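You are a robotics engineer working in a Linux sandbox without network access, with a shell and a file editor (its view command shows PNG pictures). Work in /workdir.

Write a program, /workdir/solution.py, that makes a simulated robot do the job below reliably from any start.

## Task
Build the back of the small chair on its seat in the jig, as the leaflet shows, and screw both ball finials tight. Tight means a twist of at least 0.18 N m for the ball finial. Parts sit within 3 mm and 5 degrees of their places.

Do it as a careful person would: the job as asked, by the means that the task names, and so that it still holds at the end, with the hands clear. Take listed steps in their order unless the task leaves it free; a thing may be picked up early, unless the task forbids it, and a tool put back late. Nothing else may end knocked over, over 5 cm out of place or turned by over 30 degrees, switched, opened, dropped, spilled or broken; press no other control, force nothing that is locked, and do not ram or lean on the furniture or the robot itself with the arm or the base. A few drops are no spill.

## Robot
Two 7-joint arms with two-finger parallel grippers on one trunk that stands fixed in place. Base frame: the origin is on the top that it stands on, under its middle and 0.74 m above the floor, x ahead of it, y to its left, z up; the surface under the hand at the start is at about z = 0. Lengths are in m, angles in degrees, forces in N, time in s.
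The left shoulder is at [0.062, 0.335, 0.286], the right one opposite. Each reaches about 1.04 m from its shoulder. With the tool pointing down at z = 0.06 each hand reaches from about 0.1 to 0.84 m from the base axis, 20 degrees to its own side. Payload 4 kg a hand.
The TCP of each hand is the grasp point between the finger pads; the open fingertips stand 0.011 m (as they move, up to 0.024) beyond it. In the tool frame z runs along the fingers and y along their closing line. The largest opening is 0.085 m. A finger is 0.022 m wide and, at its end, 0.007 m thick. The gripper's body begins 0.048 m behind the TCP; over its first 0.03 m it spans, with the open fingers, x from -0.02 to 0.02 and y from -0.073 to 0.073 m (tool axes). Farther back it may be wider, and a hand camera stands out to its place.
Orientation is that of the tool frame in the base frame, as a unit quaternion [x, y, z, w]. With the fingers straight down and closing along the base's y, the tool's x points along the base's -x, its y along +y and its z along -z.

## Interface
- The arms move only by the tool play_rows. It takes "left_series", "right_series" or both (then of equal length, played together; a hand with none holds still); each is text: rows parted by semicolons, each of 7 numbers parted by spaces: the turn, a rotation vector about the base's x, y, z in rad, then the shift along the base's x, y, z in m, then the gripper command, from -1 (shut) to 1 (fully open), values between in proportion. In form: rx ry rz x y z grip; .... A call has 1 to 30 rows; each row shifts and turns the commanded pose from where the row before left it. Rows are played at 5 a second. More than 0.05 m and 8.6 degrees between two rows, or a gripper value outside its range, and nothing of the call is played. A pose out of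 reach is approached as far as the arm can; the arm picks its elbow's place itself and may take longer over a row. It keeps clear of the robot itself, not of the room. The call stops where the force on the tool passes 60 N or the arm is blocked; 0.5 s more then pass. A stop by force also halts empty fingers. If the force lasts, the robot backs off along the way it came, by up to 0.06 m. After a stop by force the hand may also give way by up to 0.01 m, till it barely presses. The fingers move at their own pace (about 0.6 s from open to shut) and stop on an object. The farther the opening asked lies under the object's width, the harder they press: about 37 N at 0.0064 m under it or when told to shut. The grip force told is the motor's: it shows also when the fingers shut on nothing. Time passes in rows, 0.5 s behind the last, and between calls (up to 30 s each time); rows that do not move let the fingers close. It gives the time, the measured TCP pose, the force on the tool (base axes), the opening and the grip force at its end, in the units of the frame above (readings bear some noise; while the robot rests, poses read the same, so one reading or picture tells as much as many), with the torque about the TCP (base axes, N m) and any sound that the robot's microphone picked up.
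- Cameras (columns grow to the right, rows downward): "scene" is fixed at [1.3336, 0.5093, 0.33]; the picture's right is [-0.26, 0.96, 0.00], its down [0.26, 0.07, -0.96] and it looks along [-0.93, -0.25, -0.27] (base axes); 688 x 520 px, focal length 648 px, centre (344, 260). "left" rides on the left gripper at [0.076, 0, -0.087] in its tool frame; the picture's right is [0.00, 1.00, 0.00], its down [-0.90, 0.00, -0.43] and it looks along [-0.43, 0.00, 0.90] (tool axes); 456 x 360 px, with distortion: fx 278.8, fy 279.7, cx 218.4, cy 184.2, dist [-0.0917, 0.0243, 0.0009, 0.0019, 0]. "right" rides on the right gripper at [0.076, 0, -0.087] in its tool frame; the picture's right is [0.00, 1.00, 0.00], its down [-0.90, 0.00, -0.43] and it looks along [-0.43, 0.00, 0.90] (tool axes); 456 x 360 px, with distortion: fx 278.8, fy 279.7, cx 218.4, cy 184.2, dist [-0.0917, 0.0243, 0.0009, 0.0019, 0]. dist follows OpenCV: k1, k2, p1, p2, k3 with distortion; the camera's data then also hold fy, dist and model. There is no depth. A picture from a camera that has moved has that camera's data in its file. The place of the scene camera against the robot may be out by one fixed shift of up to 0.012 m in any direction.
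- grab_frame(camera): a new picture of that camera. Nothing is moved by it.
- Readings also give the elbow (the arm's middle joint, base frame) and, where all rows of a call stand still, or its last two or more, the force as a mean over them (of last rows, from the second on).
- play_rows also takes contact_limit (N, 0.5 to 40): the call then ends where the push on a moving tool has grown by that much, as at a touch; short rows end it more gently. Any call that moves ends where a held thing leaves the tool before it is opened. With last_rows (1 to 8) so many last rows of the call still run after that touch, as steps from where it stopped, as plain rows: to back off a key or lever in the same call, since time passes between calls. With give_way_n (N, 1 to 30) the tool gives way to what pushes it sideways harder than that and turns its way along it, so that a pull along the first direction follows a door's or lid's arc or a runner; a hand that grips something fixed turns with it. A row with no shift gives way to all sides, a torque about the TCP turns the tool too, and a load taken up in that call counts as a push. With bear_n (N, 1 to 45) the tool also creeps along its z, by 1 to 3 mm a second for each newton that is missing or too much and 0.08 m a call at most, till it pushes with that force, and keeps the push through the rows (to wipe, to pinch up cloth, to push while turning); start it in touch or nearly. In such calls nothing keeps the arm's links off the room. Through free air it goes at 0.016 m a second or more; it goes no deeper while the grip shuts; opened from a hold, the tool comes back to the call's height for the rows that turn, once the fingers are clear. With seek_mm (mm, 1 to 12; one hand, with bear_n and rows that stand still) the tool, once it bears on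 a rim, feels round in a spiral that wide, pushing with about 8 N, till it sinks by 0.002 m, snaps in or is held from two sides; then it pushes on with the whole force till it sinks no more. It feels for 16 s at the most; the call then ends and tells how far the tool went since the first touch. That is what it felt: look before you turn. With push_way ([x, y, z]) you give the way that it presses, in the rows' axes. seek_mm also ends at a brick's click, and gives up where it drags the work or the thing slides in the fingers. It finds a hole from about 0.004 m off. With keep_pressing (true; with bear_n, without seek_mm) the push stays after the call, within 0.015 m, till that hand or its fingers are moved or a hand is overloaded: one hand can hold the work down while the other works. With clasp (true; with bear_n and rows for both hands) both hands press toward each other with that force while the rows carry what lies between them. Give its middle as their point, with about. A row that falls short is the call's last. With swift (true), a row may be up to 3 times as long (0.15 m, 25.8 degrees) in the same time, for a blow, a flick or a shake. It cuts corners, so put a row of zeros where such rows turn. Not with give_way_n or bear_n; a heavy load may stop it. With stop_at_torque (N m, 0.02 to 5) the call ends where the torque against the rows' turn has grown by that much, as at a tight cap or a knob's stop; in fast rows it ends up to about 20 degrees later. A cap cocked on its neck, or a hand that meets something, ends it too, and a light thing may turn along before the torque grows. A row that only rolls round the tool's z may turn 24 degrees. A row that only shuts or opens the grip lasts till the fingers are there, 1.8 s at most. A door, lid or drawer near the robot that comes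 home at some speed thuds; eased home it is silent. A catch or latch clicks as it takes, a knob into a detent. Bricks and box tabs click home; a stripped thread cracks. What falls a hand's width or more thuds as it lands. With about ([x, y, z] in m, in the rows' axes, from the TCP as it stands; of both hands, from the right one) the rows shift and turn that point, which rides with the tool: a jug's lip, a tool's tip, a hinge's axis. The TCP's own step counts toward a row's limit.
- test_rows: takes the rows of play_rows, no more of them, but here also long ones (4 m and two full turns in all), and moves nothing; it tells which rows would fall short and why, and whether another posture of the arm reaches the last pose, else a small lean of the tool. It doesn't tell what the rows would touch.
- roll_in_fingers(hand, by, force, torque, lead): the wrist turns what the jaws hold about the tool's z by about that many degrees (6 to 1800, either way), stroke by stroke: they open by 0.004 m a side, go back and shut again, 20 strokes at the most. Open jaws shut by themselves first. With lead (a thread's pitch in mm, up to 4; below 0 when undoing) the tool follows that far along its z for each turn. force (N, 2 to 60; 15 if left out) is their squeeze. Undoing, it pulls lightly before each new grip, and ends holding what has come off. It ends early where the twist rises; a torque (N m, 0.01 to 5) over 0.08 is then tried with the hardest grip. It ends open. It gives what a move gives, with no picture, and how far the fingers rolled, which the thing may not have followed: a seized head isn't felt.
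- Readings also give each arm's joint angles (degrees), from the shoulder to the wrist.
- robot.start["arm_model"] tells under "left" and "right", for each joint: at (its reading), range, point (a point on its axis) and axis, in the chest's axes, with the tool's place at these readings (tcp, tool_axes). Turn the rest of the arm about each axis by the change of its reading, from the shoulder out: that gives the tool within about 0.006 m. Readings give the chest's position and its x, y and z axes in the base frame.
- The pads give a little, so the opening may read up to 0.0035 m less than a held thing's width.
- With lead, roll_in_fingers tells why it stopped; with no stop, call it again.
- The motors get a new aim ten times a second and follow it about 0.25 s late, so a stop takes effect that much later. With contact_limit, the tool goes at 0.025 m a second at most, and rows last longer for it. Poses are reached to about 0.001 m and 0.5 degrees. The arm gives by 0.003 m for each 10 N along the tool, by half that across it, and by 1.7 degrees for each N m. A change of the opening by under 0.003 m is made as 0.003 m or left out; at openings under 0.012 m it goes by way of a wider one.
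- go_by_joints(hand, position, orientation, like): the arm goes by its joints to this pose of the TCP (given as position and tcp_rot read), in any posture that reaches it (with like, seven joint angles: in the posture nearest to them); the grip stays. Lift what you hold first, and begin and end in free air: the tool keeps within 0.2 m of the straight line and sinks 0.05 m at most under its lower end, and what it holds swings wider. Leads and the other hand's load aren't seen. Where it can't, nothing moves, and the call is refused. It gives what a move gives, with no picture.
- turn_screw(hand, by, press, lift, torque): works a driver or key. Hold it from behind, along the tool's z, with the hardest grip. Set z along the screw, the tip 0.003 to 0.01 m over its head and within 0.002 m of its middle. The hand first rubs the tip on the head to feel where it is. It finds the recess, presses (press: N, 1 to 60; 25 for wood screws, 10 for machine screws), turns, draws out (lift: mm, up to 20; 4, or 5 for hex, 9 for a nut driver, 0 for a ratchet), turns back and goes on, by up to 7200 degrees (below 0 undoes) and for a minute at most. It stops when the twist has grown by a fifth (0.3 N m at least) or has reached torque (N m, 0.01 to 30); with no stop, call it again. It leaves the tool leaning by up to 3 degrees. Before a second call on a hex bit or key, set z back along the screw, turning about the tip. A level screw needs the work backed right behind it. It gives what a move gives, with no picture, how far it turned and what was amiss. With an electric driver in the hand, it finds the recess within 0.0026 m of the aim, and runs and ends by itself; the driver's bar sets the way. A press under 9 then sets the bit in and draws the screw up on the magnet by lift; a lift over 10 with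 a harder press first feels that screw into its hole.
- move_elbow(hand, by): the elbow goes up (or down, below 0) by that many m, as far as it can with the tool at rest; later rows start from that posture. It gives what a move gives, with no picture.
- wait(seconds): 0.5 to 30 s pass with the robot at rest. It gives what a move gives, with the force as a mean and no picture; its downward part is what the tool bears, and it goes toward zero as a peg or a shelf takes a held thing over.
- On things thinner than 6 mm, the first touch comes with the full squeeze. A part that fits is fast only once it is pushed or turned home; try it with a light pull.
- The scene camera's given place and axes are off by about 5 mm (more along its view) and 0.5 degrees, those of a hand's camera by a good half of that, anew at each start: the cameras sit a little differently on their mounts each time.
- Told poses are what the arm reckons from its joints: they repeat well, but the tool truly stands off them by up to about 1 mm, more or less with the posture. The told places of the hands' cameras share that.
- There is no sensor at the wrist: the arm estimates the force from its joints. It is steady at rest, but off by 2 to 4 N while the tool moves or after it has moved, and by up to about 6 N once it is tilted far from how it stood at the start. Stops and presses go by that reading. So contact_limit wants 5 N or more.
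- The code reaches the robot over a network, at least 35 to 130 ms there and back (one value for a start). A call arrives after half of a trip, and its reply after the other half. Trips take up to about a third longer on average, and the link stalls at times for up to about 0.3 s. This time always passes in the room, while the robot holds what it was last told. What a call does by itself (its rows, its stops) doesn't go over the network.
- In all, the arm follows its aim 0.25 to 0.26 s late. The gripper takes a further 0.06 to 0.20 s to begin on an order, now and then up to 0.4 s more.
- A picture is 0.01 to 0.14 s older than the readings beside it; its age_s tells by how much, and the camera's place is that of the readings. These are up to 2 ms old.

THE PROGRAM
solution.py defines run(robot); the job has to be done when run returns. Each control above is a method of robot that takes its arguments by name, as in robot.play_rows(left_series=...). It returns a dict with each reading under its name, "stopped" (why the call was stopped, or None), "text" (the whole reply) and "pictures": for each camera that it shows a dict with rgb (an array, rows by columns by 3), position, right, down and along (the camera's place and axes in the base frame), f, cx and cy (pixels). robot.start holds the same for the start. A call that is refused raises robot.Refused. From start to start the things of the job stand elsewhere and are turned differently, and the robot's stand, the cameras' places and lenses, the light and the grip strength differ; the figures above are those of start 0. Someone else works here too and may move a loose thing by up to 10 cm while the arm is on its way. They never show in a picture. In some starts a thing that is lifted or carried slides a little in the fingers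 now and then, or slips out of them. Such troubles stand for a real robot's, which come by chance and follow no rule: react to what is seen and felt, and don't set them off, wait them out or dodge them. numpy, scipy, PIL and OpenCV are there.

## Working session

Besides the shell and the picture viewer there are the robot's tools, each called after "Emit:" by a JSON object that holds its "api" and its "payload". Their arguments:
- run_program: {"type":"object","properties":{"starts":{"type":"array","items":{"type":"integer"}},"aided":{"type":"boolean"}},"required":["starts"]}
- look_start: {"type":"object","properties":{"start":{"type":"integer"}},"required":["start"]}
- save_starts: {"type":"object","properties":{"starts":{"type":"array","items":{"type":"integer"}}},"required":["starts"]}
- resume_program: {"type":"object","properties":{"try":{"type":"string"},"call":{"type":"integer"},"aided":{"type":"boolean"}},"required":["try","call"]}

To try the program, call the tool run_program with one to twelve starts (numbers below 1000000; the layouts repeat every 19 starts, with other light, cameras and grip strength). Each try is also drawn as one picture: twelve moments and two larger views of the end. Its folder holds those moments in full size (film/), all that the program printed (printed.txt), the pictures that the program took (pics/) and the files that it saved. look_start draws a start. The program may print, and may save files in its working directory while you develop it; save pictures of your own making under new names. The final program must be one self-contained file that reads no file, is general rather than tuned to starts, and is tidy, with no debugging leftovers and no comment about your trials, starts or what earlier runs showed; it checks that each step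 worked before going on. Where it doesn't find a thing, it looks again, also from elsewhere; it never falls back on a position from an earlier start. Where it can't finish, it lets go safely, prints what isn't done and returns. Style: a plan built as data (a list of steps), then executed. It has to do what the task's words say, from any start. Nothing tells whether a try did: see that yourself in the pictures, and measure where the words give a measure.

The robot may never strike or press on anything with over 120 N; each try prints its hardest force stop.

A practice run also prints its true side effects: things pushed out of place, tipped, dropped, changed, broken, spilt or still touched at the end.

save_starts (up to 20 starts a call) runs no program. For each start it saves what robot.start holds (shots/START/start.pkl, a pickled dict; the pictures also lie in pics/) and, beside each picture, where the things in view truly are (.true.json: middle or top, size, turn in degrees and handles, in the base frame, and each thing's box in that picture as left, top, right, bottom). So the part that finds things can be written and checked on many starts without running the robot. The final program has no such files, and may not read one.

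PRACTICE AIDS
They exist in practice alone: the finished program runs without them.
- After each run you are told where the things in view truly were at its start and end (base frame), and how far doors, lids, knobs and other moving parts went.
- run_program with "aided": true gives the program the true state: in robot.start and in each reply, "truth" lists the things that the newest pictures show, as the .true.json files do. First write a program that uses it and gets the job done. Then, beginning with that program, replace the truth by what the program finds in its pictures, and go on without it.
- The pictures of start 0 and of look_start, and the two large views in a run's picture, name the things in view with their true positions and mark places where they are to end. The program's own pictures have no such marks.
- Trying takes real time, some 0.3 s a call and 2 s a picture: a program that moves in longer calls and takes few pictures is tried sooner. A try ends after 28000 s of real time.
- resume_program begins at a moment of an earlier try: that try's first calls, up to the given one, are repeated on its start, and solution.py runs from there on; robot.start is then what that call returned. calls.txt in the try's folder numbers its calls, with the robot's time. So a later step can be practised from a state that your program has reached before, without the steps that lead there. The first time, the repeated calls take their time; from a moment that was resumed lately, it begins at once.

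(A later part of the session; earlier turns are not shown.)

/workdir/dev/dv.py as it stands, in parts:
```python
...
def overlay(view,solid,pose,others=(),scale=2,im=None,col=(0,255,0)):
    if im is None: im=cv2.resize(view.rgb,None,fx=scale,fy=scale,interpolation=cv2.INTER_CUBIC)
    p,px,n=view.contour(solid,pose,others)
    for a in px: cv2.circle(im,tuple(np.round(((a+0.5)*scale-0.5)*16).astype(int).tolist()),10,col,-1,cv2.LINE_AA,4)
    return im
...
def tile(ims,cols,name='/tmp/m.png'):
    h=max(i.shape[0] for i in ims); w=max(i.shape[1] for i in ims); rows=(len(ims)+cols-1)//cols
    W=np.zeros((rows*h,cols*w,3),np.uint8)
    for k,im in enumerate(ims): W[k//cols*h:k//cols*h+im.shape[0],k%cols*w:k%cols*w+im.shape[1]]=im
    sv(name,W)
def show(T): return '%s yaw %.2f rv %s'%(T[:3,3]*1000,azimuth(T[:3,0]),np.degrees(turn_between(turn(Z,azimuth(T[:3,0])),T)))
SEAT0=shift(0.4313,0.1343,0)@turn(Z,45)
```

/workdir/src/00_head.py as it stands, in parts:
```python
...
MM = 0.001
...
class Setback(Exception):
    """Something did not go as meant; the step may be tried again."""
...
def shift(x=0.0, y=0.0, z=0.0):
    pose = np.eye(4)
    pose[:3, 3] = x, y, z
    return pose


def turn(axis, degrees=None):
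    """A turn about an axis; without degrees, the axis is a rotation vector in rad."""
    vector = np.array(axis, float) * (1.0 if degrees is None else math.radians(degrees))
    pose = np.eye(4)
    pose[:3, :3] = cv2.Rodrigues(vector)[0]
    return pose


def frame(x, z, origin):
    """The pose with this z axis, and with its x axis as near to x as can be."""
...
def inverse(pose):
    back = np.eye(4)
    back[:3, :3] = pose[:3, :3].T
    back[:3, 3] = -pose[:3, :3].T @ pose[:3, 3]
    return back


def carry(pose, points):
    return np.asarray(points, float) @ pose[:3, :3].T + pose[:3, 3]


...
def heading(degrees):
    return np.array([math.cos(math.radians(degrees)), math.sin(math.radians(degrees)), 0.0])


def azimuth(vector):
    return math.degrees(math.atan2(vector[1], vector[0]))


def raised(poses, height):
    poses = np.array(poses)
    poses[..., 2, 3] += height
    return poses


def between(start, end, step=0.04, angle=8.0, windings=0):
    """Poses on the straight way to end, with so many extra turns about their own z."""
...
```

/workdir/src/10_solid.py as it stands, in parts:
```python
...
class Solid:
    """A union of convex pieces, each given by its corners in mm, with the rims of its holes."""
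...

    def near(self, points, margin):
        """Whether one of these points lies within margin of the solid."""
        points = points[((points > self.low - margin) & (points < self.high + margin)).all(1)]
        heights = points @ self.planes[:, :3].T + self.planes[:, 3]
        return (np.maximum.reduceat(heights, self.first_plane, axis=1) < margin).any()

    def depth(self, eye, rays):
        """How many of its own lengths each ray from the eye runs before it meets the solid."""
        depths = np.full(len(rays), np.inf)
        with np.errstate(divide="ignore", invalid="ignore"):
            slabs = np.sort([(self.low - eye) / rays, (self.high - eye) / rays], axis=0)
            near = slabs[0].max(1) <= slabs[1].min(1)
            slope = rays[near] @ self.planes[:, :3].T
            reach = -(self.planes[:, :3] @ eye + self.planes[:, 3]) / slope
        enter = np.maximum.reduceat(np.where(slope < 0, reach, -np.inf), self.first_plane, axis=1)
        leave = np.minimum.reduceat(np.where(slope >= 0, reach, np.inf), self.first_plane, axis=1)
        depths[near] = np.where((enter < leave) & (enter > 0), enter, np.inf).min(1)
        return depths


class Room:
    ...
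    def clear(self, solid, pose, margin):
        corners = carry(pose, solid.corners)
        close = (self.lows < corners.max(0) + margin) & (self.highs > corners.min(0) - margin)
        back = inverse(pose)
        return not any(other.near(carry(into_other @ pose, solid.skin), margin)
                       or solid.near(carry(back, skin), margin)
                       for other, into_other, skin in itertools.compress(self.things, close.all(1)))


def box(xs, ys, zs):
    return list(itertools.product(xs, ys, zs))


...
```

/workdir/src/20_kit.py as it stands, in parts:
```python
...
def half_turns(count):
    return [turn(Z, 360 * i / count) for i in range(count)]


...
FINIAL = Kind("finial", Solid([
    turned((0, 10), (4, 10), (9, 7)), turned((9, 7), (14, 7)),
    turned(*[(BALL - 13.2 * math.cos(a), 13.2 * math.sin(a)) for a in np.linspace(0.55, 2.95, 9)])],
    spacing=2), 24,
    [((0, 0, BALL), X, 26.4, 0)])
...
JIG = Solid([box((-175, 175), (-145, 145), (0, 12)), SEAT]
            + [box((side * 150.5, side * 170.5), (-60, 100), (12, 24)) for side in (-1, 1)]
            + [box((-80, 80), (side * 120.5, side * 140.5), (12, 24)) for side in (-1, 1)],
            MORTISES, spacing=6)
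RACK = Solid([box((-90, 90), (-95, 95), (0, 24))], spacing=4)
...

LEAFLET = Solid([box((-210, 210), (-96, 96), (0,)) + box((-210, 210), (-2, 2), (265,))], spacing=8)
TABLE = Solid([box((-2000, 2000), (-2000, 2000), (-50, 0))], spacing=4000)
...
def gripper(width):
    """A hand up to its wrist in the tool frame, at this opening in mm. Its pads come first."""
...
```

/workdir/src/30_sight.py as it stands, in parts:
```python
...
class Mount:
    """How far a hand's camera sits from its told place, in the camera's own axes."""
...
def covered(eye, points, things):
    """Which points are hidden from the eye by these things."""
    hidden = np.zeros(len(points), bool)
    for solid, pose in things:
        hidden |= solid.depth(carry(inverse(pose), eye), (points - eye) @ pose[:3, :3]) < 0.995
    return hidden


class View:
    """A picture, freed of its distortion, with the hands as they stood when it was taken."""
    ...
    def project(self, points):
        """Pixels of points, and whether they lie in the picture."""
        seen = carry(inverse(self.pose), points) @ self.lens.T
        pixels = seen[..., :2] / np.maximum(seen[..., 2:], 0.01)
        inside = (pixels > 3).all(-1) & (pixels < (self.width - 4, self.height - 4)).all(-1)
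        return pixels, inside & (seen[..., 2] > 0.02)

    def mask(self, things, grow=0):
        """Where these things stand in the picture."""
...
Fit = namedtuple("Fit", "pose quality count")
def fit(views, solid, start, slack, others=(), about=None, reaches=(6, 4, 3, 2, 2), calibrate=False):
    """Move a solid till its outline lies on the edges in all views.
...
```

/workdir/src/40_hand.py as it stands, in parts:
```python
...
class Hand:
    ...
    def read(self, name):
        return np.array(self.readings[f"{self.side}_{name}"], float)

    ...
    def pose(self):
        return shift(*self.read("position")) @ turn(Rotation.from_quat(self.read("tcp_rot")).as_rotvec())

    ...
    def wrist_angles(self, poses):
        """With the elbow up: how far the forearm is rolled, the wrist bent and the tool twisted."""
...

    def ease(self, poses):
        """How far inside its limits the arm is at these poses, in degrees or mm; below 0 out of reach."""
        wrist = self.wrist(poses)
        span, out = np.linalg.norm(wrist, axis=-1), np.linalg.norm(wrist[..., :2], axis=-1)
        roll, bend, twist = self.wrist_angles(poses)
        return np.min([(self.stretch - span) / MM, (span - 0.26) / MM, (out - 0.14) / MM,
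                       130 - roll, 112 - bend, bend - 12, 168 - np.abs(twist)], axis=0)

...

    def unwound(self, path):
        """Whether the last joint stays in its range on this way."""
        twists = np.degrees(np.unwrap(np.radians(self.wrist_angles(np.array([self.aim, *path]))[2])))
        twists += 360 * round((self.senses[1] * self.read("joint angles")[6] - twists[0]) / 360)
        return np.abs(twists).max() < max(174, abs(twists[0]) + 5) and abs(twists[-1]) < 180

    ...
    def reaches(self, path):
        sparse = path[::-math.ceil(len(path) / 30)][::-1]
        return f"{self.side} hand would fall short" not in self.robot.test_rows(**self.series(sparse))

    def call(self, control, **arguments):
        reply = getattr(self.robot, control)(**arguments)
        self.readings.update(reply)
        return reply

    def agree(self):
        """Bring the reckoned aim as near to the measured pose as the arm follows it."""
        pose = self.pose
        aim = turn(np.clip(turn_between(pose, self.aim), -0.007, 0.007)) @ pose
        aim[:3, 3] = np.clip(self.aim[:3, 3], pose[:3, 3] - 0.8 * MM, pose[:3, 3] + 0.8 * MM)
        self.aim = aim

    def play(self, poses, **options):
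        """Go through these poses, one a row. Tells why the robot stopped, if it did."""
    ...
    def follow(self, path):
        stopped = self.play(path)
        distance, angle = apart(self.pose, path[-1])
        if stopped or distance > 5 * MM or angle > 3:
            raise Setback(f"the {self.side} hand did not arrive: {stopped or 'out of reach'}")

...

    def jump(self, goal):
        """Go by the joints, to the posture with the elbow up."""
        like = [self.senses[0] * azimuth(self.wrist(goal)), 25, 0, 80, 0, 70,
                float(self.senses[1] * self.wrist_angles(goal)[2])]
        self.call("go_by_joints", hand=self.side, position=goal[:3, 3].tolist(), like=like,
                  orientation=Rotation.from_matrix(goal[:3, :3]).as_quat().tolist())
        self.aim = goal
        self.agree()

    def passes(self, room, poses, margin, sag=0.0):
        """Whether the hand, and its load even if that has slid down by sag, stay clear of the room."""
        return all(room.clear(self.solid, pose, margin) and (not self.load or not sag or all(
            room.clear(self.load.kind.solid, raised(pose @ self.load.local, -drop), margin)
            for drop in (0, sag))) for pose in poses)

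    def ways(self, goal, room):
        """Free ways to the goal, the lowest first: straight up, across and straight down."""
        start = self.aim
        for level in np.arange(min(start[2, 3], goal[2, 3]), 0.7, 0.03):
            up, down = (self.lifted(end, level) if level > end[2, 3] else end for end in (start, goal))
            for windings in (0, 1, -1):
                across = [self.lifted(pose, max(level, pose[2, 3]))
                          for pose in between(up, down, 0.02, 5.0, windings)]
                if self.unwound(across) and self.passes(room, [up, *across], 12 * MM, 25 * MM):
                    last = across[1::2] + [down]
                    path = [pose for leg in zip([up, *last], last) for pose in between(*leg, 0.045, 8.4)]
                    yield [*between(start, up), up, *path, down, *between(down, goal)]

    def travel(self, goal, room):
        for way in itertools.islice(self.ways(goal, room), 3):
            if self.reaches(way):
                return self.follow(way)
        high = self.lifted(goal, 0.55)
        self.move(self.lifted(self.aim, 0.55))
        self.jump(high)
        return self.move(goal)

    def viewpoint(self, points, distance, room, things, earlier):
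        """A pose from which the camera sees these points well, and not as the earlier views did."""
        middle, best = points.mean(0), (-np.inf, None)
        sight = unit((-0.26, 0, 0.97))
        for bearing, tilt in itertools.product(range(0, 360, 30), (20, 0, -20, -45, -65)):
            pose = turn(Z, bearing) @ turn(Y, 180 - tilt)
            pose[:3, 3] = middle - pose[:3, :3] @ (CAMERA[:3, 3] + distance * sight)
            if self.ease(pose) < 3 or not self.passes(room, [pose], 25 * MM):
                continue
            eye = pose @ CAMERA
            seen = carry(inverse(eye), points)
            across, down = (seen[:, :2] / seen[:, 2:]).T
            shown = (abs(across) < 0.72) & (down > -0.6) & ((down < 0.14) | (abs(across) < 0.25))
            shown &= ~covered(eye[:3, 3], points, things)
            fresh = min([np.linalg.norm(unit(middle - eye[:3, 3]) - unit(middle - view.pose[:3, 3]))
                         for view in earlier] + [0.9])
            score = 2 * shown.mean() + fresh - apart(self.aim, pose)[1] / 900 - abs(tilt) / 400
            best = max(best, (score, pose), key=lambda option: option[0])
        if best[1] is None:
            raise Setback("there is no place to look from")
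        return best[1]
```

```bash
cd /workdir && python3 - <<'EOF'
s=open('/workdir/src/40_hand.py').read()
a=s.index('    def ease('); b=s.index('    def unwound(')
s=s[:a]+'''    def ease(self, poses, twist_limit=168):
        """How far inside its limits the arm is at these poses, in degrees or mm; below 0 out of reach."""
        wrist = self.wrist(poses)
        span, out = np.linalg.norm(wrist, axis=-1), np.linalg.norm(wrist[..., :2], axis=-1)
        roll, bend, twist = self.wrist_angles(poses)
        return np.min([(self.stretch - span) / MM, (span - 0.26) / MM, (out - 0.14) / MM,
                       130 - roll, 110 - bend, bend - 12, twist_limit - np.abs(twist)], axis=0)

    def lifted(self, pose, level):
        """The pose raised toward this height, as far as the arm reaches."""
        heights = np.linspace(0, max(level - pose[2, 3], 0), 40)
        return raised(pose, heights[self.ease(raised([pose] * 40, heights), 180) >= 0].max(initial=0))

'''+s[b:]
a=s.index('    def jump('); b=s.index('    def passes(')
s=s[:a]+s[b:]
a=s.index('    def ways('); b=s.index('    def viewpoint(')
s=s[:a]+'''    def ways(self, goal, room):
        """Free ways to the goal, the lowest first: straight up, across and straight down."""
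        start = self.aim
        for level in np.arange(min(start[2, 3], goal[2, 3]), 0.6, 0.03):
            up, down = self.lifted(start, level), self.lifted(goal, level)
            for windings in (0, 1, -1):
                across = between(up, down, 0.02, 4.0, windings)
                if not self.unwound(across):
                    continue
                across = [self.lifted(pose, level) for pose in across]
                if self.passes(room, [up, down, *across], 12 * MM, 25 * MM):
                    stops = [up, *across[1:-1:2], down]
                    path = [pose for leg in zip(stops, stops[1:]) for pose in between(*leg, 0.048, 8.4)]
                    yield [*between(start, up), up, *path, down, *between(down, goal)]

    def go(self, goal, room):
        """Take the first free way that the arm can follow. Tells whether there was one."""
        way = next(filter(self.reaches, itertools.islice(self.ways(goal, room), 3)), None)
        if way:
            self.follow(way)
        return bool(way)

    def unwind(self, room):
        """Go up high, and there by the joints to the posture with the elbow up."""
        bearing = azimuth(self.wrist(self.aim))
        home = shift(*self.shoulder[:2], 0.44) @ turn(Z, bearing) @ shift(0.38) @ turn(X, 180)
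        if not self.go(home, room):
            self.play(between(self.aim, self.lifted(self.aim, 0.44)))
        self.call("go_by_joints", hand=self.side, position=home[:3, 3].tolist(),
                  orientation=Rotation.from_matrix(home[:3, :3]).as_quat().tolist(),
                  like=[float(self.senses[0] * bearing), 10, 0, 70, 0, 100, 0])
        self.aim = home
        self.agree()

    def travel(self, goal, room):
        wound_up = abs(self.read("joint angles")[2]) > 45 and not self.load
        if wound_up or not self.go(goal, room):
            self.unwind(room)
            if not self.go(goal, room):
                raise Setback(f"the {self.side} hand finds no free way")

'''+s[b:]
open('/workdir/src/40_hand.py','w').write(s)
EOF
cat >> dev/dv.py <<'EOF'
def tool(r,h):
    return shift(*r[h+'_position'])@turn(Rotation.from_quat(r[h+'_tcp_rot']).as_rotvec())
def mkview(s,mount):
    return View(s['pic'],mount,[(gripper(round(s['read'][h+'_width']*1000)),tool(s['read'],h)) for h in('left','right')])
def load(run): return pickle.load(open(glob.glob('runs/%s/shots.pkl'%run)[0],'rb'))
def tru(truth,name): return [t for t in truth if name in t['name']]
def seat_true(truth):
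    c=np.array(tru(truth,'seat')[0]['centre']); U=heading(45); c0=SEAT0[:3,3]
    return shift(*(c0+U*0.05*round((c-c0)@U/0.05)))@turn(Z,45)
EOF
cat > dev/all.py <<'EOF'
import glob
exec(''.join(open(f).read() for f in sorted(glob.glob('/workdir/src/*.py')))+open('/workdir/dev/dv.py').read())
EOF
cat > /tmp/t1.py <<'EOF'
exec(open('dev/all.py').read())
for run in ['018_start0']+['019_start%d'%i for i in (4,6,9,12,17,18)]:
    S=load(run); T=seat_true(S[-3]['truth']); out=[]
    lf=[t for s in S for t in tru(s['truth'],'leaflet')][0]; LF=shift(*lf['centre'][:2])@turn(Z,lf['yaw'])
    fin=[np.array(t['centre'])+heading(t['yaw']-90)*0.006 for t in tru(S[0]['truth'],'finial')]
    pts=dict(seat=carry(T,[(0,0,.037),(.05,.05,.037)]),plate=carry(T,[(.16,-.13,.012),(-.16,-.13,.012)]),rack=carry(T,[(-.25,-.02,.024),(-.38,-.03,.024)]),table=carry(T,[(-.2,-.1,0),(0,-.17,0)]),floor=carry(T,[(0,-.3,0),(-0.1,-.3,0)]),leaf=carry(LF,[(-.18,-.085,.03),(-.15,-.085,.03)]),fin=np.array(fin))
    for k,p in pts.items():
        w=[];l=[]
        for s in S:
            v=mkview(s,Mount()); px,ins=v.project(p); ins&=~covered(v.pose[:3,3],p,v.hands)
            for x,y in px[ins].round().astype(int): w.append(v.warmth[y,x]); l.append(v.light[y,x])
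        out.append('%s %.2f/%.1f'%(k,np.median(w),np.median(l)))
    print(run,*out)
EOF
python3 /tmp/t1.py
```

```text
Traceback (most recent call last):
  File "/tmp/t1.py", line 3, in <module>
    S=load(run); T=seat_true(S[-3]['truth']); out=[]
                   ~~~~~~~~~^^^^^^^^^^^^^^^^
  File "<string>", line 719, in seat_true
IndexError: list index out of range
```

```bash
cd /workdir && cat >> dev/dv.py <<'EOF'
def alltruth(S):
    out={}
    for s in S:
        for t in s['truth'] or []: out[(t['name'],tuple(np.round(t['centre'],2)))]=t
    return list(out.values())
EOF
sed -i "s/S\[-3\]\['truth'\]/alltruth(S)/; s/tru(S\[0\]\['truth'\],'finial')/tru(alltruth(S),'finial')/" /tmp/t1.py; python3 /tmp/t1.py; python3 -c "
exec(open('dev/all.py').read())
S=load('019_start4'); print([[t['name'][:9] for t in s['truth']] for s in S][-2:])"
```

```text
018_start0 seat 0.23/4.9 plate 0.17/5.0 rack -0.01/5.0 table -0.17/4.6 floor 0.01/4.4 leaf 0.01/5.0 fin 0.24/4.2
019_start4 seat 0.22/5.1 plate 0.16/5.1 rack -0.01/5.1 table -0.17/4.8 floor 0.01/4.7 leaf 0.01/5.2 fin 0.23/4.4
019_start6 seat 0.22/5.2 plate 0.16/5.3 rack -0.01/5.3 table -0.16/5.0 floor 0.02/4.7 leaf 0.01/5.4 fin 0.22/4.7
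019_start9 seat 0.26/5.1 plate 0.20/5.1 rack 0.02/5.2 table -0.13/4.8 floor 0.04/4.7 leaf 0.04/5.3 fin 0.24/4.5
019_start12 seat 0.22/5.1 plate 0.15/5.3 rack -0.02/5.2 table -0.17/4.9 floor 0.00/4.6 leaf 0.00/5.3 fin 0.22/4.5
019_start17 seat 0.22/5.1 plate 0.15/5.2 rack -0.02/5.2 table -0.18/4.9 floor 0.00/4.7 leaf 0.00/5.4 fin 0.20/4.6
019_start18 seat 0.23/5.0 plate 0.17/5.1 rack -0.01/5.2 table -0.16/4.7 floor 0.01/4.5 leaf 0.01/5.2 fin 0.24/4.2
[['chair pos', 'chair pos', 'lower bac', 'turned sp', 'turned sp', 'turned sp', 'turned sp', 'vase spla', 'arched cr', 'ball fini', 'ball fini'], ['chair pos', 'chair pos', 'lower bac', 'turned sp', 'turned sp', 'turned sp', 'turned sp', 'vase spla', 'arched cr', 'ball fini', 'ball fini']]
```

```bash
cd /workdir && cat > /tmp/t2.py <<'EOF'
exec(open('dev/all.py').read())
for cam in('left','right'):
  o=[]
  for i in range(19):
    st=pickle.load(open(f'shots/{i}/start.pkl','rb')); v=View(st['pictures'][cam],Mount(),[])
    w=v.warmth; b=w[w<-0.05]; o.append((np.median(b) if len(b) else 0,np.median(v.light)))
  print(cam,np.array(o).T)
EOF
python3 /tmp/t2.py
cat > src/50_find.py <<'EOF'
# -------------------------------------------------------------------------------- finding

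WOOD, BLUE = 0.08, -0.08  # the warmth over which a pixel is wood, and under which it is the table


def lattice(middle, half, heights, cell):
    steps = np.arange(-half, half, cell)
    return np.stack(np.meshgrid(middle[0] + steps, middle[1] + steps, heights, indexing="ij"), -1)


def votes(views, maps, points):
    """What the views' maps hold where these points show, summed. The hands hide what is behind them."""
    total = np.zeros(points.shape[:-1], np.float32)
    for view, values in zip(views, maps):
        pixels, inside = view.project(points)
        columns, rows = np.round(pixels[inside]).astype(int).T
        total[inside] += (values * ~view.mask(view.hands, 3))[rows, columns]
    return total


def find_table(views, middle):
    """The table's top as a solid: the hull of the largest blue patch."""
    points = lattice(middle, 1.0, [0.0], 0.01)[:, :, 0]
    blue = votes(views, [np.where(view.warmth < BLUE, 1, -0.5) for view in views], points) > 0
    labels, _ = ndimage.label(ndimage.binary_closing(blue, iterations=2))
    patch = points[labels == 1 + np.argmax(np.bincount(labels.ravel(), minlength=2)[1:])] / MM
    if len(patch) < 100:
        raise Setback("the table is not in view")
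    return Solid([np.vstack([patch - 50 * Z, patch + 300 * Z])], spacing=1000)


def find_footprint(views, solid, height, shows, middle):
    """Poses at which the footprint of a solid stands out best from the blue of the table."""
    cell = 5 * MM
    points = lattice(middle, 1.0, [height], cell)[:, :, 0]
    seen = np.clip(votes(views, [1.0 * shows(view) - (view.warmth < BLUE) for view in views], points), -1, 1)
    half = (solid.high - solid.low)[:2] / 2
    around = lattice((0, 0), cell * round(np.hypot(*half) / cell + 6), [0.0], cell)[:, :, 0]
    best = (-np.inf, None)
    for yaw in range(0, 180, 2):
        beyond = (np.abs(carry(turn(Z, -yaw), around)[..., :2]) - half).max(-1)
        core, rim = (beyond < 0) & (beyond > -0.04), (beyond > 0) & (beyond < 0.02)
        match = cv2.filter2D(seen, -1, core / core.sum() - rim / rim.sum())
        x, y, _ = points[np.unravel_index(np.argmax(match), match.shape)]
        best = max(best, (match.max(), shift(x, y) @ turn(Z, yaw)), key=lambda option: option[0])
    return [best[1] @ quarter for quarter in half_turns(4)]


def strange_wood(view, jig, known):
    """A map of votes: for wood that is not known yet, against the bare table, rack and seat."""
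    wood = view.warmth > WOOD
    darker = cv2.morphologyEx(view.light, cv2.MORPH_BLACKHAT, np.ones((41, 41), np.uint8)) > 0.25
    on_jig = np.where(ndimage.binary_dilation(darker, iterations=3), 1.0, -0.6)
    return np.where(wood, np.where(view.mask([jig], 3), on_jig, 1.0), -1.5) * ~view.mask(known, 2)


def find_lumps(views, points, table, jig, known):
    """Clouds of the points at which the views agree on unknown wood, the largest first."""
    solid = votes(views, [strange_wood(view, jig, known) for view in views], points) > 1.2
    solid[solid] = table.within(points[solid], -5 * MM) & ~jig[0].within(
        carry(inverse(jig[1]), points[solid]), 2 * MM)
    labels, count = ndimage.label(ndimage.binary_dilation(solid, iterations=1))
    lumps = [points[solid & (labels == label)] for label in range(1, count + 1)]
    return sorted((lump for lump in lumps if len(lump) > 8), key=len, reverse=True)[:8]


def likenesses(kind, pose):
    """The poses that take up much the same room: rolled about the long axis, or end for end."""
    middle = shift(*kind.solid.middle)
    rolls = [0] if kind.round else range(0, 360, 90) if kind.axis[0] else range(0, 360 // len(kind.alike), 45)
    return [pose @ middle @ turn(X, flip) @ turn(kind.axis, roll) @ inverse(middle)
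            for flip in ((0,) if kind.axis[0] else (0, 180)) for roll in rolls]


def poses_in(kind, lump):
    """The poses in which a part of this kind might make up a lump."""
    middle = lump.mean(0)
    along = np.linalg.svd(lump - middle, full_matrices=False)[2][0]
    low, high = np.percentile((lump - middle) @ along, (0.5, 99.5))
    spare = kind.size.max() - (high - low)
    if not -0.05 < spare < 0.6 * kind.size.max():
        return []
    if kind is FINIAL:
        lines = [(middle, direction) for direction in (Z, *map(heading, range(0, 180, 30)))]
    else:
        slides = (0, -spare / 2, spare / 2) if abs(spare) > 0.015 else (0,)
        lines = [(middle + along * ((low + high) / 2 + slide), along) for slide in slides]
    poses = []
    for centre, direction in lines:
        level = np.cross(Z + 0.01 * X, direction)
        pose = frame(direction, np.cross(direction, level), centre) if kind.axis[0] else frame(level, direction, centre)
        poses += likenesses(kind, pose @ shift(*-kind.solid.middle))
    return poses


def merit(found):
    return found.count * (found.quality - 0.45)


def best_fit(views, solid, guesses, slack, others, reaches=(9, 6, 4, 3, 2, 2)):
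    return max((fit(views, solid, guess, slack, others, reaches=reaches) for guess in guesses),
               key=merit, default=Fit(None, 0.0, 0))


EOF
python3 - <<'EOF'
s=open('/workdir/src/10_solid.py').read()
a=s.index('    def near('); b=s.index('    def depth(')
s=s[:a]+'''    def within(self, points, margin):
        """Which of these points lie within margin of the solid."""
        near = ((points > self.low - margin) & (points < self.high + margin)).all(1)
        heights = points[near] @ self.planes[:, :3].T + self.planes[:, 3]
        near[near] = (np.maximum.reduceat(heights, self.first_plane, axis=1) < margin).any(1)
        return near

'''+s[b:]
s=s.replace("other.near(carry(into_other @ pose, solid.skin), margin)","other.within(carry(into_other @ pose, solid.skin), margin).any()").replace("solid.near(carry(back, skin), margin)","solid.within(carry(back, skin), margin).any()")
open('/workdir/src/10_solid.py','w').write(s)
s=open('/workdir/src/20_kit.py').read()
s=s.replace('''LEAFLET = Solid([box((-210, 210), (-96, 96), (0,)) + box((-210, 210), (-2, 2), (265,))], spacing=8)''','''LEAFLET = Solid([box((-210, 210), (-96, -93), (0,)) + box((-210, 210), (27, 30), (265,)),
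                 box((-150, 150), (-93, 96), (0,)) + box((-150, 150), (0, 3), (200,))], spacing=8)''')
open('/workdir/src/20_kit.py','w').write(s)
EOF
cat > /tmp/t1.py <<'EOF'
exec(open('dev/all.py').read())
ims=[]
for run in ['018_start0']+['019_start%d'%i for i in (4,6,9,12,17,18)]:
    S=load(run)[-7:]; TR=alltruth(load(run)); T=seat_true(TR) if tru(TR,'seat') else SEAT0; m=Mount()
    V=[mkview(s,m) for s in S]; mid=(0.35,0.2); t0=time.time()
    table=find_table(V,mid)
    G=find_footprint(V,JIG,0.02,lambda v:v.warmth>WOOD,mid)
    f=best_fit(V,JIG,G,(10,10,0,0,0,3),[]); 
    f2=fit(V,JIG,f.pose,(5,5,0,0,0,1),calibrate=True)
    print(run,'jig',show(inverse(T)@f.pose),round(f.quality,2),show(inverse(T)@f2.pose),round(f2.quality,2),m.error*1000,round(time.time()-t0,1))
    G=find_footprint(V,RACK,0.024,lambda v:abs(v.warmth)<WOOD,mid)
    f=best_fit(V,RACK,G,(10,10,0,0,0,3),[]); print('  rack',show(inverse(T)@f.pose),round(f.quality,2))
    G=find_footprint(V,LEAFLET,0.0,lambda v:(abs(v.warmth)<WOOD),mid)
    lf=tru(TR,'leaflet')[0]; LF=shift(*lf['centre'][:2])@turn(Z,lf['yaw'])
    print('  leaf',show(inverse(LF)@G[0]))
    if run=='018_start0':
        S=load(run); V=[mkview(s,m) for s in S]
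        ims=[overlay(v,LEAFLET,LF,scale=1.5) for v in V[:4]]
tile(ims,2)
EOF
python3 /tmp/t1.py
```

```text
left [[-0.17 -0.2  -0.15 -0.15 -0.17 -0.16 -0.17 -0.12 -0.11 -0.14 -0.14 -0.11 -0.17 -0.16 -0.11 -0.14 -0.17 -0.18 -0.17]
 [ 4.6   4.9   4.85  4.86  4.83  4.8   5.03  4.61  4.85  4.65  4.68  4.66  4.79  4.69  4.52  4.89  4.78  4.83  4.58]]
right [[-0.16 -0.19 -0.11 -0.16 -0.18 -0.14 -0.14 -0.13 -0.09 -0.15 -0.13 -0.08 -0.13 -0.16 -0.15 -0.15 -0.14 -0.14 -0.15]
 [ 4.56  4.85  4.86  4.89  5.01  4.71  4.79  4.58  4.93  4.65  4.71  4.7   4.66  4.68  4.69  4.83  4.54  4.72  4.56]]
018_start0 jig [-5.64  2.47  0.  ] yaw -0.75 rv [ 0. -0.  0.] 0.55 [-2.32 -0.57  0.  ] yaw -0.24 rv [ 0. -0. -0.] 0.82 [0.54 0.54 5.04 6.93 3.13 0.02] 1.4
  rack [-317.06   25.81    0.  ] yaw -0.28 rv [ 0.  0. -0.] 0.81
  leaf [-27.5   -2.18   0.  ] yaw -1.00 rv [ 0.  0. -0.]
019_start4 jig [3.1  1.67 0.  ] yaw 0.21 rv [ 0. -0.  0.] 0.56 [ 0.76 -0.26  0.  ] yaw 0.15 rv [0. 0. 0.] 0.81 [ 0.45  0.89  4.51 -3.    1.78 -2.28] 1.3
  rack [-313.85   23.98    0.  ] yaw 0.09 rv [0. 0. 0.] 0.8
  leaf [ 481.08 -122.93    0.  ] yaw 87.00 rv [ 0.  0. -0.]
019_start6 jig [2.77 1.83 0.  ] yaw 0.27 rv [ 0. -0.  0.] 0.62 [0.59 3.28 0.  ] yaw 0.13 rv [ 0. -0.  0.] 0.75 [-1.79  1.26  5.24 -0.67  0.33 -3.1 ] 1.4
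  rack [-313.38   27.2    -0.  ] yaw 0.03 rv [0. 0. 0.] 0.8
  leaf [-4.09  4.39  0.  ] yaw 1.00 rv [ 0.  0. -0.]
019_start9 jig [0.93 0.18 0.  ] yaw 0.06 rv [0. 0. 0.] 0.66 [-0.64 -0.9   0.  ] yaw -0.01 rv [0. 0. 0.] 0.76 [ 1.3   1.64  2.2   0.99  0.47 -3.84] 1.4
  rack [-314.98   23.79    0.  ] yaw -179.97 rv [ 0. -0. -0.] 0.86
  leaf [-633.28 -203.59    0.  ] yaw 87.00 rv [ 0.  0. -0.]
019_start12 jig [2.77 6.31 0.  ] yaw 0.38 rv [0. 0. 0.] 0.61 [2.37 1.87 0.  ] yaw 0.31 rv [0. 0. 0.] 0.74 [ 1.48  0.77  0.21 -0.94  5.84 -2.15] 1.4
  rack [-311.57   24.79   -0.  ] yaw 0.19 rv [0. 0. 0.] 0.8
  leaf [-498.9  -397.87    0.  ] yaw 13.00 rv [ 0.  0. -0.]
019_start17 jig [ 3.17 -1.44 -0.  ] yaw 0.50 rv [ 0. -0.  0.] 0.75 [ 2.07 -1.4  -0.  ] yaw 0.41 rv [0. 0. 0.] 0.82 [ 0.49  0.95 -1.04 -0.48 -0.44 -2.12] 1.4
  rack [-313.14   21.41    0.  ] yaw 0.38 rv [ 0.  0. -0.] 0.89
  leaf [-677.58 -250.07    0.  ] yaw 93.00 rv [0. 0. 0.]
019_start18 jig [4.97 0.14 0.  ] yaw 0.61 rv [ 0. -0.  0.] 0.76 [2.49 0.93 0.  ] yaw 0.28 rv [ 0. -0.  0.] 0.83 [-1.54 -0.52  1.03 -5.04  0.15  0.24] 1.4
  rack [-312.57   24.36   -0.  ] yaw -179.73 rv [0. 0. 0.] 0.8
  leaf [-470.48 -374.79    0.  ] yaw 14.00 rv [0. 0. 0.]
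```

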